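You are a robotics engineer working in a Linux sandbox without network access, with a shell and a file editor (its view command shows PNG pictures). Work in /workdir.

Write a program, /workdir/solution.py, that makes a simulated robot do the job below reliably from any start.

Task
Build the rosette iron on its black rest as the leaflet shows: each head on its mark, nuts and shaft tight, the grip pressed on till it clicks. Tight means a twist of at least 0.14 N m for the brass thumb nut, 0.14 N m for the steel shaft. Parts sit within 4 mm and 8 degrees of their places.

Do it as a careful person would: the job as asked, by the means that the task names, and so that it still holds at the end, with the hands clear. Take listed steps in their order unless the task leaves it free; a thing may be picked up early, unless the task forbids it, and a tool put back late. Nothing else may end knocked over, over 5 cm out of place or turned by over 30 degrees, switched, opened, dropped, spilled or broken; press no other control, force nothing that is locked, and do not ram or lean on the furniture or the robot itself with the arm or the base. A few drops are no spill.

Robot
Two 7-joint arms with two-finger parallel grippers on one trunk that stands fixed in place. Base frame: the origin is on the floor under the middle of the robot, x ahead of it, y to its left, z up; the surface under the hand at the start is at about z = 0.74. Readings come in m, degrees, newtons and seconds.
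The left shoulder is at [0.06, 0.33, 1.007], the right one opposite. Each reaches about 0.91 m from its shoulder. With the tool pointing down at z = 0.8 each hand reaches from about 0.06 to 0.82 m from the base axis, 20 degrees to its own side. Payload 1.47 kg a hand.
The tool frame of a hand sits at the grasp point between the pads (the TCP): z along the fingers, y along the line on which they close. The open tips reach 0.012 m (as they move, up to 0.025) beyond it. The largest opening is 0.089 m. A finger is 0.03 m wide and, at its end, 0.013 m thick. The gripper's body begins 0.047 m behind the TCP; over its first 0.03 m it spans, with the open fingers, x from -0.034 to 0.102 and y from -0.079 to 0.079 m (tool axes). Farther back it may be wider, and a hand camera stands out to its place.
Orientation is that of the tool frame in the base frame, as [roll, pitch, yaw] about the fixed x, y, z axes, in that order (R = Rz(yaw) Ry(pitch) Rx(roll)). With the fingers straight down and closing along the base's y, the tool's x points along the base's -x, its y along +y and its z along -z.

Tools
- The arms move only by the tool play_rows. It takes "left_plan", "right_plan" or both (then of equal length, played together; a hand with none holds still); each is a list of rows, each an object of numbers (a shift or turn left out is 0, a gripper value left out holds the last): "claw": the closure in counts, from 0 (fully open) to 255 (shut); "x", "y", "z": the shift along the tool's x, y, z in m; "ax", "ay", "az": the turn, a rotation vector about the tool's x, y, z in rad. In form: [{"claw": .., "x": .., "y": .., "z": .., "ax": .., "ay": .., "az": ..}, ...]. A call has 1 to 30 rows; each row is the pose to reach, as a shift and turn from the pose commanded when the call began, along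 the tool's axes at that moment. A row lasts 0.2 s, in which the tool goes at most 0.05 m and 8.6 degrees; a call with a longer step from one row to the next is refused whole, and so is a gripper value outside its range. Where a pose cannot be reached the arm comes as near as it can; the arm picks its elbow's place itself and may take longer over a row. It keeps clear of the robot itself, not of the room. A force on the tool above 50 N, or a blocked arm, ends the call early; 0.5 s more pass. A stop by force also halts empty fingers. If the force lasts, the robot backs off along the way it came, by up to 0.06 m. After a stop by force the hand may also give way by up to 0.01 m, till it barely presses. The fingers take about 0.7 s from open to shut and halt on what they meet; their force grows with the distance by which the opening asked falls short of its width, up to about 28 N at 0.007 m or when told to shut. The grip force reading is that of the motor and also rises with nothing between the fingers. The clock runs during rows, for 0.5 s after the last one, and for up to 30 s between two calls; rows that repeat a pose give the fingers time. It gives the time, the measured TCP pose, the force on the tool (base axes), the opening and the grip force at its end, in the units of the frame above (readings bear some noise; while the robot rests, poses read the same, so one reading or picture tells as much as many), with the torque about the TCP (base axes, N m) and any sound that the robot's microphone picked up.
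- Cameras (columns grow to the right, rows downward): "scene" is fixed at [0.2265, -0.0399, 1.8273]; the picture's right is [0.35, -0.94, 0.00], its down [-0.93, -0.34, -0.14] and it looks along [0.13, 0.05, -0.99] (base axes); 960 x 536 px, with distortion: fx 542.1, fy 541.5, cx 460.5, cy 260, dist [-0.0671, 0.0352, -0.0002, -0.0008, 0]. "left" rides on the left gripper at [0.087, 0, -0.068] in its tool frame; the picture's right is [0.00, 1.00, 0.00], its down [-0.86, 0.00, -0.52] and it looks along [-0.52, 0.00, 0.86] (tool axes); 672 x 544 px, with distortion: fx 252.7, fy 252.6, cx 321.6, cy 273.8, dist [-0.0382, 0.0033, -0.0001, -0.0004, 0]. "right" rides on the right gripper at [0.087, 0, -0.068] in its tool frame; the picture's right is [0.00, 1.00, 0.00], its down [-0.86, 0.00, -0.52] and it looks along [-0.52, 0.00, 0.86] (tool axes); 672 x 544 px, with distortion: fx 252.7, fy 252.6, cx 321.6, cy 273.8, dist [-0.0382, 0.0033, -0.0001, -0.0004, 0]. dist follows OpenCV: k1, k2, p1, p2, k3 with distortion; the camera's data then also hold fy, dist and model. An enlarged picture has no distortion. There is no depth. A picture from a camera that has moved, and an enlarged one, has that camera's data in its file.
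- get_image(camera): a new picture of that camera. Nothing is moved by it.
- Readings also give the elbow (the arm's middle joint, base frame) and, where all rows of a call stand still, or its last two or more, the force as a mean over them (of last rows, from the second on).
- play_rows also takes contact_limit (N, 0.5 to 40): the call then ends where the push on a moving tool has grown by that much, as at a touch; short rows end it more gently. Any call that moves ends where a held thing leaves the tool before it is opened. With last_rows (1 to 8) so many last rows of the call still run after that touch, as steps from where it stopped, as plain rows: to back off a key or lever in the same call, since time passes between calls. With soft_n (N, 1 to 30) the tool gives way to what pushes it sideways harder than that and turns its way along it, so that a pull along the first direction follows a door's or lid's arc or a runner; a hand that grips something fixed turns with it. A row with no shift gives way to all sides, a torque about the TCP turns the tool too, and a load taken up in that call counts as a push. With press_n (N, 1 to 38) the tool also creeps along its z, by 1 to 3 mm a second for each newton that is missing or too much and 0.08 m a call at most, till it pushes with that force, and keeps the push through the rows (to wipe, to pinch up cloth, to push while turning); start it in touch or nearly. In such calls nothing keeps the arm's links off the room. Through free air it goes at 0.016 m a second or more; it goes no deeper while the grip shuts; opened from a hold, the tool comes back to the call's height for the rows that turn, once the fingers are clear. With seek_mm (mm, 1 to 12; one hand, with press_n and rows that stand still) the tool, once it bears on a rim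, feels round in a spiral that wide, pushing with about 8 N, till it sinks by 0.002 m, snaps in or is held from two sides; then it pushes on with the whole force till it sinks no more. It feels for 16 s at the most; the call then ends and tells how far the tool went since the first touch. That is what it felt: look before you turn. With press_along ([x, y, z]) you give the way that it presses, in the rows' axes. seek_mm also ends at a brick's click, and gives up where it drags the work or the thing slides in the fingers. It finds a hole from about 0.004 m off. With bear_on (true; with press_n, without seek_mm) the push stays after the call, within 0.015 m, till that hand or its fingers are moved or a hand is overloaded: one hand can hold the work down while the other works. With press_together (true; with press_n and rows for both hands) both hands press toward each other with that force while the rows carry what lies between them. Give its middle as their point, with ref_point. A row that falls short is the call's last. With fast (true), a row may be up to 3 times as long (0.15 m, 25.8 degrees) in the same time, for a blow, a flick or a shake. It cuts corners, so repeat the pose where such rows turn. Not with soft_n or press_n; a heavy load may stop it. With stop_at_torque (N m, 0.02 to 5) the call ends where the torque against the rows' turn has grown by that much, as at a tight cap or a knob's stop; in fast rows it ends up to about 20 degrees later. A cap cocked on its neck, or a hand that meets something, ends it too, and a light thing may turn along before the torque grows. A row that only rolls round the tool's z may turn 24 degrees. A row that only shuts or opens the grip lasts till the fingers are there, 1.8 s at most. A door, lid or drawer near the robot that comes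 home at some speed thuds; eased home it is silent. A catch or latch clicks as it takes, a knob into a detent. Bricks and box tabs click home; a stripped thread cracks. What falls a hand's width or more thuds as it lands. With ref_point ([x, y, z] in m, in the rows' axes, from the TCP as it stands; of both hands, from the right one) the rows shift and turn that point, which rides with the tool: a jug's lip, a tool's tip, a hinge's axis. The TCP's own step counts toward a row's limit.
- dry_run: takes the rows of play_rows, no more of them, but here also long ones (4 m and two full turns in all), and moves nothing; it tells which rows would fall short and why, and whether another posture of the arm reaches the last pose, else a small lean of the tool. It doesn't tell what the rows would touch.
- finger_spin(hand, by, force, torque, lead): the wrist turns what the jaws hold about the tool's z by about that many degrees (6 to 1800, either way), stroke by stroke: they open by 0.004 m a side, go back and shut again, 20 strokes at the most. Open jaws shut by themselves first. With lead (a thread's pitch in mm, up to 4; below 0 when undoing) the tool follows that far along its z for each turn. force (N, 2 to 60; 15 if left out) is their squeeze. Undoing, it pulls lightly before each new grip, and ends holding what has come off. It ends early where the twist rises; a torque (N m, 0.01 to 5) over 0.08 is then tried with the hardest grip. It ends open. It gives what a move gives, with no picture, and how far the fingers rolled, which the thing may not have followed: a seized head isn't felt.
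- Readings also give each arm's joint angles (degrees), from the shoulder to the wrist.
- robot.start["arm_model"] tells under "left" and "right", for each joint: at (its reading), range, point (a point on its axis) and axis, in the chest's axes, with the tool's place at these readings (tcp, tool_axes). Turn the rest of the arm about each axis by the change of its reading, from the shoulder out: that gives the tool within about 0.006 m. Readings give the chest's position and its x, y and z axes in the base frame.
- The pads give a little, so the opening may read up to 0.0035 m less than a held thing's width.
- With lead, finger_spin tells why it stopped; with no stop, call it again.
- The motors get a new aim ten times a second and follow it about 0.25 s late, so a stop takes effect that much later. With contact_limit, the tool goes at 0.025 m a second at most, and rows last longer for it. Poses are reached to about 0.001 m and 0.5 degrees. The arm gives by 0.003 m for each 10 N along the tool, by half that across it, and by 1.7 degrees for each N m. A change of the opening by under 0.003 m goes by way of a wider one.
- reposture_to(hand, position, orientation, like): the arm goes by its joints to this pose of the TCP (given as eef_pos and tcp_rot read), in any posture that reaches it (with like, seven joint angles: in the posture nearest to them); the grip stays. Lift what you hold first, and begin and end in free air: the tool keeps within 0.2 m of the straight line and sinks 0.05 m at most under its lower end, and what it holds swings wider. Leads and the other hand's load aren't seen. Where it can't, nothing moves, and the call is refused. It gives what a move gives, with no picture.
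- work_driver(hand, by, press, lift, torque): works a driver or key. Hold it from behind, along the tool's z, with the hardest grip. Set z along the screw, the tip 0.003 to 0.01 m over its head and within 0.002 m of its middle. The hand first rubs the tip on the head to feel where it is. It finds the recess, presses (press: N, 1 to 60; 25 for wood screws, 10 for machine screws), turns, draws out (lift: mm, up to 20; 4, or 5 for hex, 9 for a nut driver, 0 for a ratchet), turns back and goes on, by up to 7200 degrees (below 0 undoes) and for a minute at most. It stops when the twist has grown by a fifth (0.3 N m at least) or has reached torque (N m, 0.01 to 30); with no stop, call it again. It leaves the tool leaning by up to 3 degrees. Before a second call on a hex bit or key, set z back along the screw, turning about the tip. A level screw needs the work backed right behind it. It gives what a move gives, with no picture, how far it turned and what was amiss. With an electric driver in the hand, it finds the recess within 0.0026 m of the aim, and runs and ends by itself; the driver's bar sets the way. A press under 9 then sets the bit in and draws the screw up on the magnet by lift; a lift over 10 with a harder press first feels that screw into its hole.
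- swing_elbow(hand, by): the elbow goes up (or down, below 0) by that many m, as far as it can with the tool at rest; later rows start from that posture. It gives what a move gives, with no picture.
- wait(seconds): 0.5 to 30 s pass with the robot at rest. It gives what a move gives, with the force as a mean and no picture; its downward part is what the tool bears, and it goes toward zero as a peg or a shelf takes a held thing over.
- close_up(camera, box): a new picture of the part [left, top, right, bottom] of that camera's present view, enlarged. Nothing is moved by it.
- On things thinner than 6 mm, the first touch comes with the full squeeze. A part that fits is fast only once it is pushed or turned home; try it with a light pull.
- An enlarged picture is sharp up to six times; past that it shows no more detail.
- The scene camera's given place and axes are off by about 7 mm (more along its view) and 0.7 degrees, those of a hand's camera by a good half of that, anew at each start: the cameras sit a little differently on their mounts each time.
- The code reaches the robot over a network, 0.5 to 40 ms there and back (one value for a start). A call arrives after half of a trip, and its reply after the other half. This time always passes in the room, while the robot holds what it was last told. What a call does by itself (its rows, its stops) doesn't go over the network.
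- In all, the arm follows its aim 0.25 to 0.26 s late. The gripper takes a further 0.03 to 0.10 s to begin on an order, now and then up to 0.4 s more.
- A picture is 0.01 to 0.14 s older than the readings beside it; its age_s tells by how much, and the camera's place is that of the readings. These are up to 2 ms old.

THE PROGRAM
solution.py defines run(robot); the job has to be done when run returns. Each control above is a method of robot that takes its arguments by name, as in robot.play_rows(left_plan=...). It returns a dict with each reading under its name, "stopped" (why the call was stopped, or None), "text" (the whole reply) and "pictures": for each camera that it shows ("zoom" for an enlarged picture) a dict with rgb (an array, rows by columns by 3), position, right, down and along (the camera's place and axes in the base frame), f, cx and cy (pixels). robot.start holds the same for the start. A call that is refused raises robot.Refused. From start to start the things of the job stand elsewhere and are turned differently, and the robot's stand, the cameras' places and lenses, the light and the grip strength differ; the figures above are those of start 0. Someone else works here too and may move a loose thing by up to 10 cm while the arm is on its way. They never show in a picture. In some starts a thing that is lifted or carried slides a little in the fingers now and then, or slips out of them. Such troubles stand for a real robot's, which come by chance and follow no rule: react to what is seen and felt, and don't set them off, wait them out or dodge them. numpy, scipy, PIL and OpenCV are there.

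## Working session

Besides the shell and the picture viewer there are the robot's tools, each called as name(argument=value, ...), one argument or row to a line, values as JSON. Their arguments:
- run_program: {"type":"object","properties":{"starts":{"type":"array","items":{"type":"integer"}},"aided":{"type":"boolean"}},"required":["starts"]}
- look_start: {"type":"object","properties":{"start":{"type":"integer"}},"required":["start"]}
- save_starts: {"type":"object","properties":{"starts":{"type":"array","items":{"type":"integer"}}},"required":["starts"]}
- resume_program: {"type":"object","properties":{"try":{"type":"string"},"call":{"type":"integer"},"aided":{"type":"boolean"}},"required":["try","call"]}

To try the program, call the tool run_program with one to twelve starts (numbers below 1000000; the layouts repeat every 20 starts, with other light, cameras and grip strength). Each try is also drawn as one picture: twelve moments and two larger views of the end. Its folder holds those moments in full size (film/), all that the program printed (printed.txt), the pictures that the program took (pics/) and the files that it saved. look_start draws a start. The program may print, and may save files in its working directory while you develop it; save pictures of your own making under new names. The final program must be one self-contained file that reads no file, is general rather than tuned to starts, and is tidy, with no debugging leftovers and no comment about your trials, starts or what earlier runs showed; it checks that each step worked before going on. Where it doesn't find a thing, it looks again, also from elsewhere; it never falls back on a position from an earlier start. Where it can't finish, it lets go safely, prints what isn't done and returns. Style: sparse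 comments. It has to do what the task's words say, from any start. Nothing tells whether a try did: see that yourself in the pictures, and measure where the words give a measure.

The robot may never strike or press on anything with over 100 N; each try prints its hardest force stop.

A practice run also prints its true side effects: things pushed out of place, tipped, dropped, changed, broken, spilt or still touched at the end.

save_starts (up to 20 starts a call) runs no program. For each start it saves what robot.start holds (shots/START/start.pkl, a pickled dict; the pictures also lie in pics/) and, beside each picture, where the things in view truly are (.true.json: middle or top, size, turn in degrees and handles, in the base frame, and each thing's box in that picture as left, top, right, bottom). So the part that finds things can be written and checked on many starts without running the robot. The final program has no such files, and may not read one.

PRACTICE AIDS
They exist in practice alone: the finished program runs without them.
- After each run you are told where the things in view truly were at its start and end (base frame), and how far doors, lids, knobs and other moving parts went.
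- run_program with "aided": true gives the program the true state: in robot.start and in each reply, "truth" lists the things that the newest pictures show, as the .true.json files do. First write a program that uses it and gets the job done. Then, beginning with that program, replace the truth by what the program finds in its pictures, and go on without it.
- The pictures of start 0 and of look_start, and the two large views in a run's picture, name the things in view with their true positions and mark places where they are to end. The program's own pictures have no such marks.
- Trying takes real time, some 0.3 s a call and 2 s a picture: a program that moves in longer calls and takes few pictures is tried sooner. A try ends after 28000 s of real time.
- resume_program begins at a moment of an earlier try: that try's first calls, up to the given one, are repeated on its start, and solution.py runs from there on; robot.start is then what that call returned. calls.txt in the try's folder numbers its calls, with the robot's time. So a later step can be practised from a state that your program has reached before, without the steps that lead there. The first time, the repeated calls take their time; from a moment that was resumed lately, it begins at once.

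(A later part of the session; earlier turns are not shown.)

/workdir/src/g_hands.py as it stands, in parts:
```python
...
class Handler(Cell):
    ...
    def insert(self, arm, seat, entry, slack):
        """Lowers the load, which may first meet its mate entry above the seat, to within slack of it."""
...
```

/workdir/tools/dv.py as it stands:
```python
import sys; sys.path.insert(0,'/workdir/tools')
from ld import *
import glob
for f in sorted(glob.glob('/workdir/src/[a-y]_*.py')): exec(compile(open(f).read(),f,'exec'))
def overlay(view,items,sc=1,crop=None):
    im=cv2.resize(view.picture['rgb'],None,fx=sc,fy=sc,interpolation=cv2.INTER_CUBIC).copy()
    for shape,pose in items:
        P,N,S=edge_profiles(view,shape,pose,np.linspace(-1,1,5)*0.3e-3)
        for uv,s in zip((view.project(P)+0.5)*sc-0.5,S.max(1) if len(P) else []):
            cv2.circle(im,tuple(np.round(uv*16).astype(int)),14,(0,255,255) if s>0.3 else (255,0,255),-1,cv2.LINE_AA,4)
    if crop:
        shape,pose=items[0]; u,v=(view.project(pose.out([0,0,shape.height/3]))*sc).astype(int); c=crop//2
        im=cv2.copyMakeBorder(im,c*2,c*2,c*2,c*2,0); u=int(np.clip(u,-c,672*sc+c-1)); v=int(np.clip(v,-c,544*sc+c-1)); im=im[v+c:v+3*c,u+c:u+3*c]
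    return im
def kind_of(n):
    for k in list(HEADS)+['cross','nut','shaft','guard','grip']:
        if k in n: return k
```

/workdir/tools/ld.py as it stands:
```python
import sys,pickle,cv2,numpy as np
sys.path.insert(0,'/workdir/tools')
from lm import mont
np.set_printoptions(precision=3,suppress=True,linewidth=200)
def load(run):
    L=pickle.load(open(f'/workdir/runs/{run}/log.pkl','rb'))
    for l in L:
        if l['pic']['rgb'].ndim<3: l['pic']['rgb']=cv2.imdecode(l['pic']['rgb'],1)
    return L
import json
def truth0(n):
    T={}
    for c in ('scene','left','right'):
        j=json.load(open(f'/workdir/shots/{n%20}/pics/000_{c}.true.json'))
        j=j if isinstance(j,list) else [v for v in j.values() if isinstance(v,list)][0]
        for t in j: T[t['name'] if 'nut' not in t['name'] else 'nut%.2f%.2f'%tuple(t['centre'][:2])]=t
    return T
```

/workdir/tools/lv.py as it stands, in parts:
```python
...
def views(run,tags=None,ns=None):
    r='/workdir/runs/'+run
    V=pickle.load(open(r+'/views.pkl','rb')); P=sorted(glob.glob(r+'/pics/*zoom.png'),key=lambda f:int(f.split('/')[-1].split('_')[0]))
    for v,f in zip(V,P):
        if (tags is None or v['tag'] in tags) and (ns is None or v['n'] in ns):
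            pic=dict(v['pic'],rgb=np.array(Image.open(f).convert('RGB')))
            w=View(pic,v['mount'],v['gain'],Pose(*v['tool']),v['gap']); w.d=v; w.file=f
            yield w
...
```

```bash
cd /workdir; cat src/e_bench.py src/f_cell.py
```

```text
# ---------------------------------------------------------------- what stands on the bench

class Thing:
    def __init__(self, kind, pose, score=1.0):
        self.kind, self.pose, self.score, self.shape = kind, pose, score, SHAPES[kind]
        self.blocked = []

    @property
    def middle(self):
        return self.pose.out([0, 0, self.shape.height / 2])

    def bounds(self, margin):
        cloud = self.pose.out(self.shape.cloud[::7])
        return np.vstack([cloud + margin * way for way in np.vstack([np.eye(3)[:2], -np.eye(3)[:2]])])

    def covers(self, place, margin):
        return distances(self.pose.out(self.shape.cloud[::3]), [place]).min() < margin


def hand_hull(gap, shut):
    """Points on the underside of the closing fingers, the body, camera and wrist, in the tool's axes."""
    tip, inner, outer = finger_tip(shut) / MM, shut / 2 / MM, gap / 2 / MM
    boxes = [(-15, 15, inner, outer + 9, tip), (-15, 15, inner, outer + 16, tip - 14),
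             (-20, 20, inner, outer + 28, tip - 36), (-20, 20, inner, min(outer + 42, 82), tip - 48),
             (-38, 40, 0, 82, -45), (40, 114, 0, 30, -50), (-70, 70, 0, 70, -130), (-110, 110, 0, 110, -200)]
    points = []
    for x0, x1, y0, y1, z in boxes:
        step = 4 if z > -100 else 20
        x, y = np.meshgrid(*(np.linspace(a, b, int((b - a) / step) + 2) for a, b in ((x0, x1), (y0, y1))))
        points += [np.c_[x.ravel(), side * y.ravel(), np.full(x.size, z)] for side in (-1, 1)]
    return np.vstack(points) * MM


class Bench:
    def __init__(self, rest):
        self.rest = rest
        self.low, self.high = rest.p[:2] + [-0.24, -0.55], rest.p[:2] + [0.42, 0.55]
        self.grid = Grid(self.low - 0.15, self.high + 0.15, 2 * MM)
        self.ground = {name: np.zeros(self.grid.shape, np.uint8) for name in ('wood', 'green', 'blue', 'paper')}
        self.fixed = np.full(self.grid.shape, BENCH, np.float32)
        self.loose, self.built = [], {}

    def note_ground(self, search):
        cells = search.grid.cell(self.grid.points(0)).astype(np.float32)
        for name, mask in self.ground.items():
            seen = search.paper if name == 'paper' else (search.tone(name, 0) > 0.5) & search.open
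            mask |= cv2.remap(seen.astype(np.uint8), cells[..., 0], cells[..., 1], cv2.INTER_NEAREST)
        blue = tidy(self.ground['blue'], 3, 25)
        raised = 5.5 * tidy(self.ground['green'], 5, 9) + 9.0 * blue + 66.0 * cv2.erode(blue, disc(13))
        self.fixed = (BENCH + np.maximum(raised * MM, self.leaflet())).astype(np.float32)

    def leaflet(self):
        """Heights of the leaflet, which leans back from a straight foot behind the rest."""
        places = self.grid.points(0)[..., :2]
        paper = (self.ground['paper'] > 0) & (places[..., 0] > self.rest.p[0] + 0.1)
        paper &= np.abs(places[..., 1] - self.rest.p[1]) < 0.42
        rows = np.nonzero(paper.any(1))[0]
        if len(rows) < 40:
            return 0
        front = self.grid.place(np.c_[paper[rows].argmax(1), rows])
        best = (0, None, None)
        for angle in np.arange(-30, 30.1, 0.5):
            depth = front @ polar(1, angle * DEG)
            near = np.abs(depth[::5, None] - depth) < 3 * MM
            inliers = near[near.sum(1).argmax()]
            best = max(best, (inliers.sum(), angle, front[inliers]), key=lambda b: b[0])
        back, along = polar(1, best[1] * DEG), polar(1, (best[1] + 90) * DEG)
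        depth, span = places @ back - np.median(best[2] @ back) + 6 * MM, best[2] @ along
        within = (places @ along > span.min() - 8 * MM) & (places @ along < span.max() + 8 * MM)
        return np.clip(2.1 * depth, 0, 0.27) * within

    def on_rest(self, place, margin=0.0):
        return np.abs(self.rest.into([*place[:2], BENCH])[:2]).max() < 0.08 + margin

    def heights(self, without=None):
        heights = self.fixed.copy()
        corners = self.rest.out(np.array([[1, 1, 0], [1, -1, 0], [-1, -1, 0], [-1, 1, 0]]) * 0.08)
        cv2.fillConvexPoly(heights, np.int32(np.round(self.grid.cell(corners))), BENCH + 13 * MM)
        for thing in self.loose + list(self.built.values()):
            if thing is not without:
                cloud = thing.pose.out(thing.shape.cloud)
                cells = np.clip(np.round(self.grid.cell(cloud)).astype(int), 0, np.array(self.grid.shape[::-1]) - 1)
                np.maximum.at(heights, (cells[:, 1], cells[:, 0]), cloud[:, 2])
        return heights

    def crowding(self, hull, without=None):
        """A cost of tool poses: 0 with room all round, over 100 where the hand would hit something."""
        heights = self.heights(without)
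        heights[self.grid.points(0)[..., 1] > self.high[1] - 0.02] = 2
        grown = np.dstack([cv2.dilate(heights, disc(cells)) for cells in (3, 5, 9, 15)])
        margin = np.where(hull[:, 2] > 0.015, MM, 4 * MM)

        def cost(tool):
            points = tool.out(hull)
            hits = (self.grid.read(grown, points) > (points[:, 2] - margin)[:, None]).sum(0)
            return ((hits > 0) + 0.002 * np.minimum(hits, 200)) @ [100, 30, 10, 4]
        return cost

    def headroom(self, a, b, drop, radius):
        """The TCP height for going from a to b with something that hangs drop below it."""
        heights = cv2.dilate(self.heights(), np.ones((3, 3)))[::3, ::3]
        places = self.grid.points(0)[::3, ::3, :2] - a[:2]
        way = (b - a)[:2]
        share = np.clip(places @ way / max(way @ way, 1e-9), 0, 1)
        away = np.linalg.norm(places - share[..., None] * way, axis=2)
        low = max(heights[away < radius + 0.02].max(initial=0), BENCH + 0.092) + drop
        return max(low, heights[away < 0.125].max(initial=0) - 0.045) + 0.015

    def free_spot(self, near, radius, allowed):
        """The nearest level, empty place for a thing of this radius."""
        taken = (self.heights() > BENCH + 7 * MM).astype(np.uint8)
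        room = cv2.distanceTransform(1 - taken, cv2.DIST_L2, 3) * self.grid.step
        places = self.grid.points(BENCH)
        cost = np.linalg.norm(places[..., :2] - near[:2], axis=2) + 3 * np.maximum(radius + 0.05 - room, 0)
        wood, green = tidy(self.ground['wood'], 3, 5), tidy(self.ground['green'], 5, 3)
        size = disc(2 * (radius + 0.015) / self.grid.step)
        level = cv2.erode(wood & (1 - green), size) | cv2.erode(green, size)
        cost[(level == 0) | (room < radius + 0.015)] = np.inf
        for k in np.argsort(cost, axis=None)[:20000:10]:
            place = places.reshape(-1, 3)[k]
            if np.isfinite(cost.flat[k]) and allowed(place):
                return place + UP * 8 * MM * green.flat[k]
        raise Trouble('there is no free place to put it down')


# ---------------------------------------------------------------- looking round

# how many, least match, then in mm: height of the pinch, reach of the tips beyond it, opening before, width
Part = namedtuple('Part', 'count least pinch depth opening width')
PARTS = {'cross': Part(1, 0.35, 11, 4.7, 40, 20)} | {kind: Part(1, 0.38, 32, 12, 36, 12) for kind in HEADS} | {
    'guard': Part(1, 0.36, 5, 2.8, 76, 56), 'grip': Part(1, 0.29, 58, 18, 48, 27),
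    'shaft': Part(1, 0.32, 47, 9.3, 36, 13), 'nut': Part(4, 0.24, 6, 3.4, 36, 21)}


class Cell:
    """The two arms, and what they have seen of the bench."""

    def __init__(self, robot):
        self.robot = robot
        self.arms = [Arm(robot, hand) for hand in ('left', 'right')]
        self.bench = None

    def set_up(self):
        for arm in self.arms:
            arm.reposture(pointing_down([0.44, arm.pose.p[1] + 0.08 * arm.side, 1.04], 90 * arm.side))
        self.bench = Bench(self.spot_rest())
        for arm, away in zip(self.arms, (0.34, -0.48)):
            arm.home = pointing_down([0.42, self.bench.rest.p[1] + away, 1.04], 0)
        for arm in self.arms[::-1]:
            self.take_turn(arm)
            self.set_camera(arm)
            self.survey(arm)
        self.bench.rest = self.arms[0].rest

    def spot_rest(self):
        for shift in (0, -0.06, 0.12):
            for arm in self.arms:
                arm.move(Pose(arm.aim.p + [shift, 0, 0], arm.aim.R))
                rest = find_rest(arm.look(arm.aim.out(lattice(np.eye(3), 300, 300, 0, step=0.3) + [-0.1, 0, 0.3])))
                if rest is not None:
                    return rest
        raise Trouble('the rest was not found')

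    def set_camera(self, arm):
        rest, views = self.bench.rest, []
        yaw = arm.bearing(rest.p)
        corners = rest.out(lattice(np.eye(3), 80, 80, 0, step=0.08))
        for swing, lean, ahead, aside, height in ((-80, 0, 0, 0, 0.13), (-40, 0, 0, 0.1, 0.2), (0, 0, -0.07, 0, 0.26),
                                                  (0, 22, -0.03, 0, 0.17), (40, 0, 0, -0.1, 0.2), (80, 0, 0, 0, 0.13)):
            tool = pointing_down(rest.p + height * UP, yaw - swing * arm.side, lean)
            tool = Pose(tool.out([ahead, -aside * arm.side, 0]), tool.R)
            while arm.spare_reach(tool) < 0.02:
                tool.p -= 0.01 * unit((tool.p - arm.shoulder) * [1, 1, 0])
            self.travel(arm, tool, gap=0.088)
            views.append(arm.look(corners))
        arm.mount, arm.rest, _ = calibrate(views)

    def survey(self, arm, shift=0.0, yaw=-80):
        for dx, dy in ((0, 0.09), (0.2, 0.09), (0.2, 0.33), (0, 0.33)):
            place = self.bench.rest.p + [dx - 0.04 + shift, (dy + shift) * arm.side, 0]
            self.take_stock(self.look_over(arm, place, 0.35, yaw * arm.side))

    def take_turn(self, arm):
        """Gets the other arm out of the way."""
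        other = self.arms[arm is self.arms[0]]
        if np.linalg.norm(other.aim.p - other.home.p) > 0.01:
            self.travel(other, other.home)
        arm.straighten_elbow()

    def travel(self, arm, goal, gap=None):
        """Up, across and down."""
        drop, radius = 0.025, 0.06
        if arm.load:
            drop = max(drop, *((tool.p - (tool * arm.load.pose).out(arm.load.shape.cloud))[:, 2].max()
                               for tool in (arm.aim, goal)))
        z = self.bench.headroom(arm.aim.p, goal.p, drop, radius)
        arm.move(*(pose.raised(z - pose.p[2]) for pose in (arm.aim, goal) if pose.p[2] < z - MM), goal, gap=gap)

    def choose(self, arm, options, hull, without=None):
        """The best of (cost, tool pose) that is in reach and has room."""
        crowding, best = self.bench.crowding(hull, without), (100, None)
        for cost, tool in sorted(options, key=lambda option: option[0]):
            if cost >= best[0]:
                break
            if abs(arm.twist(tool)) < 155 and arm.spare_reach(tool) > 0.008:
                cost += crowding(tool)
                if cost < best[0] and arm.posture(tool) is not None:
                    best = cost, tool
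        if best[1] is None:
            raise Trouble(f'the {arm.hand} hand has no room or reach there')
        return best[1]

    def look_over(self, arm, place, distance, yaw):
        """A wide picture from above, with the hand near this yaw."""
        back = Pose(np.array([0.17 * distance, 0, -distance]) - arm.camera.p)
        options = [(abs(swing) / 40 + abs(lean) / 4, pointing_down(place, yaw + swing, lean) * back)
                   for swing, lean in product(range(-180, 180, 20), (0, 12, 24, -12))]
        options = [(cost + 80 * max(0.3 - distances([tool.p], [arm.shoulder])[0, 0], 0), tool) for cost, tool in options]
        tool = self.choose(arm, options, hand_hull(0.089, 0.02))
        self.travel(arm, tool)
        return arm.look((tool * back.inverse()).out(lattice(np.diag([0.8, 1, 1]), 100, 100, 0, step=0.1) * distance / 0.21))

    def take_stock(self, view):
        """Brings the list of loose parts up to date with a picture."""
        bench = self.bench
        search = Search(view, bench.low, bench.high)
        bench.note_ground(search)
        for thing in [t for t in bench.loose if view.sees(t.bounds(4 * MM)).all()]:
            pose = fit([view], thing.shape, thing.pose, (2, 2, 0.7, 1.5, 1.5, 3))[0]
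            thing.pose, thing.score = pose, search.belief(thing.kind, pose)
            if thing.score < 1:
                bench.loose.remove(thing)
        for kind in PARTS:
            if sum(thing.kind == kind for thing in bench.built.values()) < PARTS[kind].count:
                for guess in search.guesses(kind, 2 + 2 * (kind in ('shaft', 'grip')) + 4 * (kind == 'nut')):
                    self.consider(search, Thing(kind, guess))

    def consider(self, search, thing):
        rivals = [other for other in self.bench.loose if other.covers(thing.middle, 4 * MM)]
        if self.bench.on_rest(thing.middle) or any(r.score > 1.25 or r.kind == thing.kind for r in rivals):
            return
        starts = scan([search.view], thing.shape, [thing.pose], lattice(np.eye(3), 6, 6, 0), 2)
        thing.pose = best_fit([search.view], thing.shape, starts, (6, 6, 3, 5, 5, 6), keep=1)[0]
        thing.score = search.belief(thing.kind, thing.pose)
        if search.view.sees(thing.bounds(0)).mean() > 0.9 and thing.score > max([1] + [r.score for r in rivals]):
            self.bench.loose = [other for other in self.bench.loose if other not in rivals] + [thing]

    def candidates(self, kind):
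        """The loose parts of this kind; it looks again if it knows of none."""
        for shift, yaw in ((0.0, 80), (0.06, 0), (-0.03, -60), (None, None)):
            for arm in self.arms[::1 if kind in HEADS else -1]:
                found = [thing for thing in self.bench.loose if thing.kind == kind]
                if found:
                    return found
                if shift is not None:
                    self.take_turn(arm)
                    self.survey(arm, shift, yaw)
        raise Trouble(f'the {kind} was not found')
```

```bash
cd /workdir; cat src/g_hands.py src/h_job.py
```

```text
# ---------------------------------------------------------------- handling parts

def grasp(kind, yaw, lean=0, shift=0, lift=0):
    """The tool's pose in the frame of the part that it is to hold."""
    part = PARTS[kind]
    back = (part.depth - lift) * MM - finger_tip(part.width * MM)
    return pointing_down(UP * part.pinch * MM, yaw, lean) * Pose([shift * MM, 0, back])


def levelled(pose):
    return upright(pose.p, pose.yaw)


def askew(hold):
    return 180 - hold.tilt


class Handler(Cell):
    def fetch(self, kind, seat):
        """Takes a part of this kind, square in a hand that reaches the seat."""
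        for _ in range(4):
            arm, thing = min(product(self.arms, self.candidates(kind)), key=lambda pair: self.effort(*pair, seat))
            self.take_turn(arm)
            self.pick(arm, thing, seat)
            if askew(arm.load.pose) < 8 and self.spare(arm, seat.p) > 0:
                return arm
            self.set_down(arm, seat)
        raise Trouble(f'the {kind} could not be taken square')

    def spare(self, arm, place):
        """The arm's reach to spare over a place, less a safe distance from the other hand."""
        other = self.arms[arm is self.arms[0]]
        reach = arm.spare_reach(pointing_down(place + 0.12 * UP, 0))
        return min(reach - 0.015, arm.side * (place[1] - other.home.p[1]) - 0.27)

    def effort(self, arm, thing, seat):
        here, there = self.spare(arm, thing.pose.p), self.spare(arm, seat.p)
        parked = np.linalg.norm(arm.aim.p - arm.home.p) < 0.01
        return (2 * (here < 0) - 20 * min(here, 0) + (there < 0) - 3 * min(here, there, 0.08) + 0.1 * parked
                + 0.4 * (thing.pose.tilt > 20) + len(thing.blocked) - 0.5 * min(thing.score, 1.5))

    def plan_grasp(self, arm, thing, seat, leeway=0.0):
        kind, part, pose = thing.kind, PARTS[thing.kind], thing.pose.raised(leeway)
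        uphill = np.arctan2(pose.R[2, 1], pose.R[2, 0]) / DEG
        yaws = np.arange(0, 360, 90) if kind == 'cross' else np.arange(0, 360, 15) + (uphill if pose.tilt > 15 else 0)
        hull = hand_hull(part.opening * MM, part.width * MM)
        floor = pose.out(thing.shape.cloud)[:, 2].min() + MM
        options = []
        for yaw, lean in product(yaws, (0, -12, -24, *range(12, 97, 12))):
            tool = pose * grasp(kind, yaw, lean)
            if tool.tilt < 150:
                continue
            cost = abs(lean) / 3 + 12 * (lean != 0) + (180 - tool.tilt) / 5
            cost += abs(arm.twist(tool)) / 100 + abs(arm.twist(tool) - arm.twist(arm.aim)) / 80
            cost += 25 * sum(abs(wrap(split_turn(tool.R)[0] - yaw_hit, 180)) < 25 for yaw_hit in thing.blocked)
            if thing.shape.period == 360:
                cost += 60 * (abs(arm.twist(seat * grasp(kind, yaw))) > 140)
            for shift, lift in product((0, -4, 4, -8, 8), (0, 2)):
                tool = pose * grasp(kind, yaw, lean, shift, lift)
                if tool.out(hull[hull[:, 2] > 0.015])[:, 2].min() > floor:
                    options.append((cost + 1.5 * abs(shift) + 4 * lift, tool))
        return self.choose(arm, options, hull, thing)

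    def short_of(self, tool, thing):
        """The pose from which the fingers go in."""
        top = max(thing.pose.out(thing.shape.cloud)[:, 2].max() + 0.01, BENCH + 0.05)
        lowest = tool.out([[-0.015, 0, 0.024], [0.015, 0, 0.024]])[:, 2].min()
        return tool * Pose([0, 0, (top - lowest) / tool.R[2, 2]])

    def measure(self, views, thing):
        """Fits a loose part to two views; a nut may lean or stand on edge."""
        shape = thing.shape
        starts = [thing.pose] + scan(views, shape, [thing.pose], lattice(np.eye(3), 3, 3, 5), 2)
        pose, score = best_fit(views, shape, starts, (4, 4, 4, 6, 6, 6), keep=2)
        if thing.kind == 'nut' and score < 0.4:
            tipped = [turn(np.r_[polar(tilt * DEG, way * DEG), 0])
                      for tilt, last in ((25, 360), (45, 360), (90, 180)) for way in range(0, last, 30)]
            tipped = [Pose([*thing.middle[:2], BENCH + 0.012], R) * Pose([0, 0, -0.006]) for R in tipped]
            starts = scan(views, shape, tipped, lattice(np.eye(3), 6, 6, 6, step=1.5 * MM), 8)
            other, other_score = best_fit(views, shape, starts, (4, 4, 4, 12, 12, 12))
            if other_score > score + 0.03:
                pose, score = other, other_score
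        flat = pose.tilt < (8 if thing.kind == 'nut' else 2)
        if flat:
            pose, score = fit(views, shape, levelled(pose), (2, 2, 2, 0.01, 0.01, 3), blurs=(0.5, 0.35, 0.22))
        return pose, score

    def pick(self, arm, thing, seat):
        part = PARTS[thing.kind]
        tool = self.plan_grasp(arm, thing, seat, 0.01)
        wide = self.look_over(arm, thing.middle, 0.27, split_turn(tool.R)[0])
        self.take_stock(wide)
        if thing not in self.bench.loose:
            raise Trouble(f'the {thing.kind} is not where it was')
        self.travel(arm, self.short_of(self.plan_grasp(arm, thing, seat, 0.01), thing), gap=part.opening * MM)
        pose, score = self.measure([wide, arm.look(thing.bounds(0.01))], thing)
        if score < 0.85 * part.least:
            self.bench.loose.remove(thing)
            self.take_stock(self.look_over(arm, thing.middle, 0.33, split_turn(arm.aim.R)[0]))
            raise Trouble(f'the {thing.kind} is not where it was')
        thing.pose = pose
        tool = self.plan_grasp(arm, thing, seat)
        above = self.short_of(tool, thing)
        if np.linalg.norm(turn_of(above.R @ arm.aim.R.T)) > 20 * DEG:
            self.travel(arm, above)
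        else:
            arm.move(above, settle=1)
        if arm.touch(tool, 4, 4 * MM) and np.linalg.norm(arm.pose.p - tool.p) > 1.5 * MM:
            thing.blocked.append(split_turn(tool.R)[0])
            arm.move(above, step=0.02)
            raise Trouble(f'the fingers met something beside the {thing.kind}')
        arm.grip()
        if abs(arm.gap - part.width * MM) > 3.5 * MM:
            arm.grip(part.opening * MM)
            arm.move(above, step=0.02)
            raise Trouble(f'the fingers missed the {thing.kind}')
        hold = arm.pose.inverse() * thing.pose
        hold = Pose(hold.p, turn(np.cross(hold.R[:, 2], unit(hold.R[:, 2] * [1, 0, 1]))) @ hold.R)
        hold.p[1] = 0
        self.bench.loose.remove(thing)
        arm.load = Thing(thing.kind, hold)

    def placing(self, arm, seat):
        """The seat, turned by the part's symmetry to suit the wrist."""
        hold, width = arm.load.pose, PARTS[arm.load.kind].width * MM
        tools = [seat.spun(yaw) * hold.inverse() for yaw in range(0, 360, arm.load.shape.period or 15)]
        options = [(abs(arm.twist(tool)) / 100 + abs(arm.twist(tool) - arm.twist(arm.aim)) / 80, tool) for tool in tools]
        return self.choose(arm, options, hand_hull(width + 0.012, width)) * hold

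    def present(self, arm, seat, height, around):
        """Brings the load over its seat and takes a picture of both."""
        self.travel(arm, (seat * arm.load.pose.inverse()).raised(height))
        held = Thing(arm.load.kind, arm.pose * arm.load.pose)
        view = arm.look(np.vstack([held.bounds(4 * MM), around]))
        self.check_hold(arm, view)
        return view

    def check_hold(self, arm, view):
        """Finds how the load lies in the fingers; it may have slid."""
        load, axes = arm.load, view.tool.R
        guess = view.tool * load.pose
        pose, score = fit([view], load.shape, guess, (0.8, 0.3, 0.4, 0.5, 1, 2), axes)
        load.pose, load.score = view.tool.inverse() * pose, score

    def insert(self, arm, seat, entry, slack):
        """Lowers the load, which may first meet its mate entry above the seat, to within slack of it."""
        hold, nudge = arm.load.pose, np.zeros(3)
        for _ in range(3):
            tool = Pose(seat.p + nudge, seat.R) * hold.inverse()
            arm.move(tool.raised(entry + 3 * MM), step=0.02, settle=1)
            arm.touch(tool.raised(-2.5 * MM), 3, 2 * MM)
            off = (arm.pose * hold).p - seat.p
            if off[2] < slack:
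                return
            nudge -= off * [0.7, 0.7, 0]
        arm.press(8, seek_mm=4)
        if (arm.pose * hold).p[2] - seat.p[2] > slack:
            arm.move(arm.aim.raised(entry + 0.01), step=0.01)
            raise Trouble(f'the {arm.load.kind} did not go home')

    def release(self, arm):
        """Lets go and rises clear of the part."""
        thing = Thing(arm.load.kind, arm.pose * arm.load.pose)
        arm.grip(PARTS[thing.kind].width * MM + 0.012)
        arm.load = None
        arm.move(self.short_of(arm.aim, thing) * Pose([0, 0, -0.015]), step=0.025)
        return thing

    def set_down(self, arm, seat):
        """Stands the load on a free place from where it can be taken to the seat."""
        load = arm.load
        takers = [other for other in self.arms if self.spare(other, seat.p) > 0]

        def allowed(place):
            far = distances([place], [arm.shoulder])[0, 0] > 0.33
            return far and self.spare(arm, place) > 0.01 and any(self.spare(other, place) > 0.01 for other in takers)

        spot = self.bench.free_spot(arm.aim.p, load.shape.reach, allowed)
        lean = np.arctan2(load.pose.R[0, 2], -load.pose.R[2, 2]) / DEG
        if load.shape.height < 0.04 and abs(lean) > 28:
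            lean = np.sign(lean) * max(abs(lean) - 42, 0)
        tool = pointing_down(spot, arm.bearing(spot), lean)
        cloud = (tool * load.pose).out(load.shape.cloud)
        tool.p += spot - [*(tool * load.pose).p[:2], cloud[:, 2].min()]
        self.travel(arm, tool.raised(0.02))
        arm.touch(tool.raised(-0.008), 3, 2 * MM)
        thing = self.release(arm)
        thing.pose = levelled(Pose([*thing.middle[:2], spot[2]], thing.pose.R))
        self.bench.loose.append(thing)


# ---------------------------------------------------------------- the leaflet's steps

SHOULDER, CROSS_TOP, HUB_TOP, GUARD_SEAT = 0.046, 0.004, 0.018, 0.0555


class Job(Handler):
    def locate(self, view, name, spread=(1, 1, 0.2, 0.2, 0.2, 2)):
        """Refreshes the pose of a part that is already built in."""
        thing = self.bench.built[name]
        pose, score = fit([view], thing.shape, thing.pose, spread, blurs=(1.0, 0.6, 0.35, 0.22))
        if score > 0.6 * PARTS[thing.kind].least:
            thing.pose = pose
        return thing.pose

    def seat_head(self, kind):
        arm = self.fetch(kind, self.bench.rest * SEATS[kind])
        seat = self.placing(arm, arm.rest * SEATS[kind])
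        self.present(arm, seat, 0.025, Thing(kind, seat).bounds(0))
        self.insert(arm, seat, 4 * MM, 1.8 * MM)
        head = self.release(arm)
        view = arm.look(head.bounds(5 * MM))
        head.pose, score = fit([view], head.shape, head.pose, (1.5, 1.5, 0.7, 2, 2, 4))
        off = seat.inverse() * head.pose
        if score < 0.3 or np.linalg.norm(off.p) > 1.8 * MM or off.tilt > 2.5 or abs(off.yaw) > 3:
            self.bench.loose.append(head)
            raise Trouble(f'the {kind} head is not on its mark')
        head.pose = upright([*head.pose.p[:2], seat.p[2]], head.pose.yaw)
        self.bench.built[kind] = head

    def cross_seat(self):
        studs = np.array([self.bench.built[kind].pose.p for kind in HEADS])
        spokes = studs - studs.mean(0)
        yaw = np.angle(((spokes[:, 0] + 1j * spokes[:, 1]) ** 4).sum() * -1) / 4 / DEG
        return upright(studs.mean(0) + SHOULDER * UP, yaw)

    def lay_cross(self):
        arm = self.fetch('cross', self.cross_seat())
        seat = self.placing(arm, self.cross_seat())
        view = self.present(arm, seat, 0.045, np.vstack([self.bench.built[kind].bounds(0) for kind in HEADS]))
        for kind in HEADS:
            self.locate(view, kind)
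        seat = self.placing(arm, self.cross_seat())
        self.insert(arm, seat, 20 * MM, 2 * MM)
        cross = self.bench.built['cross'] = self.release(arm)
        cross.pose = seat
        self.locate(arm.look(cross.bounds(5 * MM)), 'cross')

    def screw_nut(self, kind):
        def seat():
            return upright(self.bench.built[kind].pose.p + (SHOULDER + CROSS_TOP) * UP)
        arm = self.fetch('nut', seat())
        view = self.present(arm, self.placing(arm, seat()), 0.05, self.bench.built[kind].bounds(0))
        self.locate(view, kind)
        self.insert(arm, self.placing(arm, seat()), 16 * MM, 12 * MM)
        self.screw(arm, seat(), 1.0, f'{kind} nut')
        self.locate(arm.look(self.bench.built[kind].bounds(5 * MM)), kind, (1, 1, 0.2, 0.2, 0.2, 8))

    def screw(self, arm, seat, pitch, name):
        kind = arm.load.kind
        z = (arm.pose * arm.load.pose).p[2]
        arm.grip(PARTS[kind].width * MM + 0.008)
        arm.load = None
        arm.move(Pose([*seat.p[:2], z]) * grasp(kind, split_turn(arm.aim.R)[0]), step=0.005)
        for _ in range(3):
            arm.call('finger_spin', hand=arm.hand, by=1800, lead=pitch, torque=0.2)
            arm.take_aim_from_readings()
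            if 'stopped' in arm.reply['text']:
                break
        thing = self.bench.built[name] = Thing(kind, seat)
        arm.move(self.short_of(arm.aim, thing) * Pose([0, 0, -0.015]), step=0.025)

    def screw_shaft(self):
        def seat():
            return upright(self.bench.built['cross'].pose.p + HUB_TOP * UP)
        arm = self.fetch('shaft', seat())
        view = self.present(arm, self.placing(arm, seat()), 0.03, self.bench.built['cross'].bounds(0))
        self.locate(view, 'cross')
        self.insert(arm, self.placing(arm, seat()), 12 * MM, 8 * MM)
        self.screw(arm, seat(), 1.25, 'shaft')
        self.locate(arm.look(self.bench.built['shaft'].bounds(5 * MM)), 'shaft')

    def shaft_seat(self, height):
        shaft = self.bench.built['shaft'].pose
        return upright(shaft.out(0.1 * UP) + (height - 0.1) * UP)

    def slide_guard(self):
        arm = self.fetch('guard', self.shaft_seat(GUARD_SEAT))
        seat = self.placing(arm, self.shaft_seat(GUARD_SEAT))
        self.locate(self.present(arm, seat, 0.1, self.bench.built['shaft'].bounds(0)), 'shaft')
        self.insert(arm, self.placing(arm, self.shaft_seat(GUARD_SEAT)), 47 * MM, 2.5 * MM)
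        self.bench.built['guard'] = self.release(arm)

    def press_grip(self):
        height = GUARD_SEAT + 0.01
        arm = self.fetch('grip', self.shaft_seat(height))
        seat = self.placing(arm, self.shaft_seat(height))
        self.present(arm, seat, 0.07, self.bench.built['guard'].bounds(0))
        self.insert(arm, self.placing(arm, self.shaft_seat(height)), 37 * MM, 25 * MM)
        for force in (10, 18, 26, 36):
            arm.press(force, rows=8)
            if 'click' in arm.reply['text']:
                break
        grip = self.bench.built['grip'] = self.release(arm)
        arm.look(grip.bounds(0.03))

    def steps(self):
        studs = sorted(HEADS, key=lambda kind: self.spare(self.arms[1], (self.bench.rest * SEATS[kind]).p))
        return ([(f'the {kind} head', self.seat_head, kind) for kind in HEADS] + [('the cross', self.lay_cross)]
                + [(f'the nut on the {kind} head', self.screw_nut, kind) for kind in studs]
                + [('the shaft', self.screw_shaft), ('the guard', self.slide_guard), ('the grip', self.press_grip)])

    def recover(self):
        for arm in self.arms:
            if arm.load and arm.gap > 3 * MM:
                self.set_down(arm, self.bench.rest)
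            arm.load = None

    def persist(self, name, step, *arguments):
        for _ in range(6):
            try:
                self.recover()
                step(*arguments)
                return True
            except (Trouble, self.robot.Refused) as trouble:
                print(f'{name}: {trouble}')
        return False

    def build(self):
        self.set_up()
        steps = self.steps()
        while steps and self.persist(*steps[0]):
            steps.pop(0)
        self.recover()
        for arm in self.arms:
            self.travel(arm, arm.home)
        print('Not done: ' + ', '.join(step[0] for step in steps) if steps else 'The iron is built.')


def run(robot):
    Job(robot).build()
```

```bash
cd /workdir; cat src/z_dev.py exp/x1.py tools/lv.py tools/tr.sh tools/sub.py; ls runs shots | head -80
```

```text
# ================= development only
import pickle, time, traceback, sys
np.set_printoptions(precision=2, suppress=True, linewidth=200)
class Dev:
    out = None; views = []; t = 0; truth = []; n = 0
def say(*a):
    if Dev.out is None: Dev.out = open('trace.txt', 'w')
    print(f'[{Dev.n} {Dev.t:.0f}]', *a, file=Dev.out, flush=True)
def ps(p): return f'{np.round(p.p * 1000, 1)} yaw {p.yaw:.1f} tilt {p.tilt:.1f}'
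class Spy:
    def __init__(s, robot): s.r = robot; s.start = robot.start; s.Refused = robot.Refused
    def __getattr__(s, name):
        def f(**kw):
            r = getattr(s.r, name)(**kw); Dev.n += 1; Dev.t = r.get('t', Dev.t)
            if 'truth' in r and r['truth']: Dev.truth = r['truth']
            h = kw.get('hand') or ('left' if 'left_plan' in kw else 'right' if 'right_plan' in kw else None)
            extra = ' | '.join(x for x in r['text'].split('\n') if not x.startswith(('t:', 'left_', 'right_', 'chest', 'left joints', 'right joints', 'stops so', 'truth')))
            if h and name != 'dry_run':
                o = {k: v for k, v in kw.items() if not k.endswith('_plan') and k not in ('hand', 'like', 'position', 'orientation')}
                say('    ', h[0], name, len(kw.get(h + '_plan', [])), o or '', np.round(np.array(r[h + '_eef_pos']) * 1000, 1), r[h + '_tcp_rot'], 'F', r[h + '_wrist_force'], 'Mz', r[h + '_moment'][2], 'gap', r[h + '_finger_gap'], 'q', np.round(r[h + '_joint angles']).astype(int).tolist(), extra[:330].replace('the force on the tool changed by as much as was asked', 'TOUCH').replace('; the commanded pose now lies on the row\'s line, as far along as the tool', ''))
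            return r
        return f
def hook(cls, name, after=None, before=None):
    old = getattr(cls, name) if isinstance(cls, type) else cls[name]
    def new(*a, **k):
        if before: before(*a, **k)
        r = old(*a, **k)
        if after: after(r, *a, **k)
        return r
    if isinstance(cls, type): setattr(cls, name, new)
    else: cls[name] = new
def truth_of(kind, pose):
    c = pose.out([0, 0, SHAPES[kind].height / 2]); T = [t for t in Dev.truth if kind in t['name']]
    if not T: return ''
    t = min(T, key=lambda t: np.linalg.norm(c - t['centre']))
    return f"ERR {np.round((c - t['centre']) * 1000, 1)} tyaw {wrap(t['yaw'] + 90 - pose.yaw, SHAPES[kind].period or 1e-9):.1f} ttilt {t['tilt']}"
def note_view(v, arm, points):
    v.n = Dev.n
    fr = sys._getframe(2)
    Dev.views.append(dict(n=Dev.n, hand=arm.hand, tag=fr.f_code.co_name, pic={k: x for k, x in v.picture.items() if k != 'rgb'}, tool=(v.tool.p, v.tool.R), gap=v.gap, mount=arm.mount, gain=arm.gain,
        load=arm.load and (arm.load.kind, arm.load.pose.p, arm.load.pose.R), truth=Dev.truth, built={k: (t.kind, t.pose.p, t.pose.R) for k, t in (JOB[0].bench.built if JOB[0].bench else {}).items()},
        loose=[(t.kind, t.pose.p, t.pose.R, t.score) for t in (JOB[0].bench.loose if JOB[0].bench else [])], rest=arm.rest and (arm.rest.p, arm.rest.R)))
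    say('  look', arm.hand, fr.f_code.co_name, 'f', v.f)
    pickle.dump(Dev.views, open('views.pkl', 'wb'))
JOB = []
hook(Arm, 'look', note_view)
hook(Job, '__init__', lambda r, s, robot: JOB.append(s))
hook(globals(), 'calibrate', lambda r, v: say('CAL', r[0][:3] * 1e3, r[0][3:] / DEG, ps(r[1]), 'rms', round(r[2] * 1e3, 3)))
hook(Cell, 'take_stock', lambda r, s, v: say('  stock', ', '.join(f'{t.kind} {t.pose.p[0]:.3f} {t.pose.p[1]:.3f} {t.score:.2f}' for t in s.bench.loose)))
hook(Handler, 'measure', lambda r, s, v, t: say('  measure', t.kind, ps(r[0]), f'score {r[1]:.2f}', truth_of(t.kind, r[0])))
hook(Handler, 'check_hold', lambda r, s, arm, v: say('  hold', arm.load.kind, ps(arm.load.pose), f'score {arm.load.score:.2f}', truth_of(arm.load.kind, v.tool * arm.load.pose)), lambda s, arm, v: say('  prior', ps(arm.load.pose)))
hook(Handler, 'insert', lambda r, s, arm, seat, *a: say('  inserted off', ps(seat.inverse() * arm.pose * arm.load.pose)), lambda s, arm, seat, *a: say('  insert at', ps(seat)))
hook(Job, 'locate', lambda r, s, v, name, *a: say('  locate', name, ps(r), f'score {match(v, s.bench.built[name].shape, r):.2f}', truth_of(s.bench.built[name].kind, r)))
hook(Job, 'persist', lambda r, s, name, *a: (say('DONE' if r else 'FAILED', name, f'cpu {time.process_time():.0f}'), __builtins__['print'](f'{Dev.t:.0f}', 'ok' if r else 'FAILED', name) if not r else None), lambda s, name, *a: say('STEP', name))
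hook(Trouble, '__init__', lambda r, s, *a: say('TROUBLE', *a))
_run = run
def run(robot):
    try:
        _run(Spy(robot))
    except BaseException:
        say(traceback.format_exc()); raise
    finally:
        print('t', Dev.t, 'calls', Dev.n, 'cpu', round(time.process_time()))

# experiment: ways of screwing
def peek(arm, seat, tag):
    arm.look(seat.p + lattice(np.eye(3), 40, 40, 0, step=0.04) - 0.02 * UP)
    near = [t for t in Dev.truth if np.hypot(*(np.array(t['centre'][:2]) - seat.p[:2])) < 0.015 or 'rest' in t['name'] or 'cross' in t['name']]
    say('PEEK', tag, [(t['name'].split()[-2][:5] + t['name'].split()[-1][:3], t['centre'], t['yaw'], t['tilt']) for t in near])
def roll(arm, degrees, step=24, sink=0.0, lead=(), **options):
    n = int(np.ceil(abs(degrees) / step))
    rows = list(lead) + [{'az': degrees * DEG * k / n, 'z': sink * k / n} for k in range(1, n + 1)]
    before = arm.aim
    stopped = arm.play(rows, **options)
    if stopped: arm.take_aim_from_readings()
    else:
        arm.aim = before.spun(degrees) * Pose([0, 0, sink])
        if 'press_n' in options: arm.aim.p[2] = arm.pose.p[2]
    return stopped
COUNT = [0]
def screw(self, arm, seat, pitch, name):
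    kind = arm.load.kind; variant = COUNT[0] % 4 if kind == 'nut' else 4; COUNT[0] += 1
    z = (arm.pose * arm.load.pose).p[2]; wide = PARTS[kind].width * MM + 0.008
    arm.grip(wide); arm.load = None
    def centre(z, twist=None):
        yaw = split_turn(arm.aim.R)[0] if twist is None else arm.bearing(seat.p) + twist
        arm.move(Pose([*seat.p[:2], z]) * grasp(kind, yaw), step=0.005, settle=1)
    centre(z); peek(arm, seat, f'variant {variant} start')
    if variant == 3:
        for k in range(8):
            arm.call('finger_spin', hand=arm.hand, by=450, lead=pitch, torque=0.2); arm.take_aim_from_readings(); peek(arm, seat, k)
            if 'stopped' in arm.reply['text']: break
    else:
        press, last = {0: (3, 3), 1: (10, 20), 2: (None, 10), 4: (5, 10)}[variant]
        back = grasp(kind, 0).p[2]
        for k in range(14):
            roll(arm, -(120 - arm.twist(arm.aim)))
            centre(max(z, seat.p[2]))
            o = {'press_n': press} if press else {'sink': pitch * MM * 240 / 360}
            stopped = roll(arm, 240, lead=[{'claw': 255}], stop_at_torque=0.08, **o)
            z = arm.pose.p[2] - back
            if stopped:
                peek(arm, seat, f'{k} snug')
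                for torque in (0.12, 0.2):
                    arm.grip(wide)
                    if arm.twist(arm.aim) < -40: roll(arm, -100)
                    centre(seat.p[2])
                    stopped = roll(arm, 80, step=4, lead=[{'claw': 255}], stop_at_torque=torque, press_n=last)
                    peek(arm, seat, f'{k} tight {torque}')
            arm.grip(wide)
            if stopped: break
            peek(arm, seat, k)
    thing = self.bench.built[name] = Thing(kind, seat)
    arm.move(self.short_of(arm.aim, thing) * Pose([0, 0, -0.015]), step=0.025)
Job.screw = screw
def fingers(r, self, arm):
    pts = np.array([[x, y, z] for x in (-0.016, 0.016) for y in (-0.056, 0.056) for z in (-0.02, 0.014)])
    arm.move(pointing_down(arm.aim.p + [0, 0, 0.08], arm.bearing(arm.aim.p) - 70 * arm.side))
    def finger_open(): arm.look(arm.pose.out(pts))
    finger_open(); arm.grip(0.021); arm.grip(0.021)
    def finger_half(): arm.look(arm.pose.out(pts * [1, 0.4, 1] + [0, 0, 0.012]))
    finger_half(); arm.grip(0.088)
hook(Cell, 'set_camera', fingers)
import sys; sys.path.insert(0,'/workdir/tools')
from dv import *
import pickle,glob
from PIL import Image
def views(run,tags=None,ns=None):
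    r='/workdir/runs/'+run
    V=pickle.load(open(r+'/views.pkl','rb')); P=sorted(glob.glob(r+'/pics/*zoom.png'),key=lambda f:int(f.split('/')[-1].split('_')[0]))
    for v,f in zip(V,P):
        if (tags is None or v['tag'] in tags) and (ns is None or v['n'] in ns):
            pic=dict(v['pic'],rgb=np.array(Image.open(f).convert('RGB')))
            w=View(pic,v['mount'],v['gain'],Pose(*v['tool']),v['gap']); w.d=v; w.file=f
            yield w
def save(ims,cols,name='/workdir/v/m.png',sc=1):
    H=max(i.shape[0] for i in ims);W=max(i.shape[1] for i in ims); rows=-(-len(ims)//cols)
    M=np.zeros((rows*H,cols*W,3),np.uint8)
    for k,im in enumerate(ims): M[k//cols*H:k//cols*H+im.shape[0],k%cols*W:k%cols*W+im.shape[1]]=im
    if sc!=1: M=cv2.resize(M,None,fx=sc,fy=sc,interpolation=cv2.INTER_AREA)
    Image.fromarray(M).save(name)
#!/bin/bash
# tr.sh run from to [width]
awk -v a=$2 -v b=$3 '{n=substr($1,2)+0; if(n>=a&&n<=b)print}' /workdir/runs/$1/trace.txt | grep -v "  look \(left\|right\)" | sed 's/; the commanded pose is now the measured one//; s/play_rows//; s/contact_limit/cl/; s/stopped in row/stop/; s/(left hand)//; s/(right hand)//; s/   */ /g' | cut -c1-${4:-210}
def sub(f,a,b,n=1):
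    f='/workdir/src/'+f
    s=open(f).read(); assert s.count(a)==n,(f,a,s.count(a)); open(f,'w').write(s.replace(a,b))
def between(f,a,b,new):
    f='/workdir/src/'+f
    s=open(f).read(); i=s.index(a); j=s.index(b,i) if b else len(s); open(f,'w').write(s[:i]+new+s[j:])
runs:
002_start2
003_start2
004_start2
005_start2
006_start2
007_start2
008_start2
009_start2
010_start20
010_start23
010_start25
010_start29
010_start38
010_start39
011_start38
012_start22
013_start21
013_start22
013_start23
013_start26
013_start29
013_start33
013_start34
013_start39

shots:
0
1
10
11
12
13
14
15
16
17
18
19
2
3
4
5
6
7
8
9
```

```bash
cd /workdir; cat tools/dv.py; python3 - <<'E'
import sys; sys.path.insert(0,'tools')
from lv import *
import collections
for r in ['012_start22','013_start21','013_start22','013_start23','013_start29','013_start34']:
    V=pickle.load(open('runs/'+r+'/views.pkl','rb'))
    print(r,collections.Counter(v['tag'] for v in V))
V=pickle.load(open('runs/013_start21/views.pkl','rb'))
print([t for t in V[30]['truth']][:3])
E
```

```text
import sys; sys.path.insert(0,'/workdir/tools')
from ld import *
import glob
for f in sorted(glob.glob('/workdir/src/[a-y]_*.py')): exec(compile(open(f).read(),f,'exec'))
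def overlay(view,items,sc=1,crop=None):
    im=cv2.resize(view.picture['rgb'],None,fx=sc,fy=sc,interpolation=cv2.INTER_CUBIC).copy()
    for shape,pose in items:
        P,N,S=edge_profiles(view,shape,pose,np.linspace(-1,1,5)*0.3e-3)
        for uv,s in zip((view.project(P)+0.5)*sc-0.5,S.max(1) if len(P) else []):
            cv2.circle(im,tuple(np.round(uv*16).astype(int)),14,(0,255,255) if s>0.3 else (255,0,255),-1,cv2.LINE_AA,4)
    if crop:
        shape,pose=items[0]; u,v=(view.project(pose.out([0,0,shape.height/3]))*sc).astype(int); c=crop//2
        im=cv2.copyMakeBorder(im,c*2,c*2,c*2,c*2,0); u=int(np.clip(u,-c,672*sc+c-1)); v=int(np.clip(v,-c,544*sc+c-1)); im=im[v+c:v+3*c,u+c:u+3*c]
    return im
def kind_of(n):
    for k in list(HEADS)+['cross','nut','shaft','guard','grip']:
        if k in n: return k
012_start22 Counter({'look_over': 16, 'set_camera': 12, 'pick': 8, 'present': 8, 'seat_head': 4, 'screw_nut': 3, 'spot_rest': 1, 'lay_cross': 1})
013_start21 Counter({'peek': 37, 'look_over': 18, 'set_camera': 12, 'pick': 9, 'present': 8, 'seat_head': 4, 'screw_nut': 3, 'finger_open': 2, 'finger_half': 2, 'spot_rest': 1, 'lay_cross': 1})
013_start22 Counter({'look_over': 27, 'peek': 22, 'pick': 13, 'set_camera': 12, 'present': 7, 'seat_head': 4, 'finger_open': 2, 'finger_half': 2, 'screw_nut': 2, 'spot_rest': 1, 'lay_cross': 1})
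013_start23 Counter({'look_over': 162, 'peek': 36, 'set_camera': 12, 'pick': 10, 'present': 9, 'seat_head': 4, 'screw_nut': 3, 'finger_open': 2, 'finger_half': 2, 'spot_rest': 1, 'lay_cross': 1})
013_start29 Counter({'look_over': 143, 'peek': 59, 'pick': 15, 'present': 14, 'set_camera': 12, 'seat_head': 4, 'screw_nut': 4, 'finger_open': 2, 'finger_half': 2, 'spot_rest': 1, 'lay_cross': 1, 'screw_shaft': 1})
013_start34 Counter({'look_over': 140, 'peek': 71, 'set_camera': 12, 'pick': 12, 'present': 12, 'seat_head': 4, 'screw_nut': 4, 'finger_open': 2, 'finger_half': 2, 'spot_rest': 1, 'lay_cross': 1, 'screw_shaft': 1})
[{'name': 'star head', 'centre': [0.638, 0.17, 0.773], 'size': [0.057, 0.054, 0.066], 'yaw': 166.0, 'tilt': 0, 'foot_top_z': [0.74, 0.806]}, {'name': 'heart head', 'centre': [0.433, 0.445, 0.778], 'size': [0.058, 0.049, 0.066], 'yaw': -95.0, 'tilt': 0, 'foot_top_z': [0.745, 0.811]}, {'name': 'wheel head', 'centre': [0.654, 0.266, 0.773], 'size': [0.06, 0.06, 0.066], 'yaw': -11.0, 'tilt': 0, 'foot_top_z': [0.74, 0.806]}]
```

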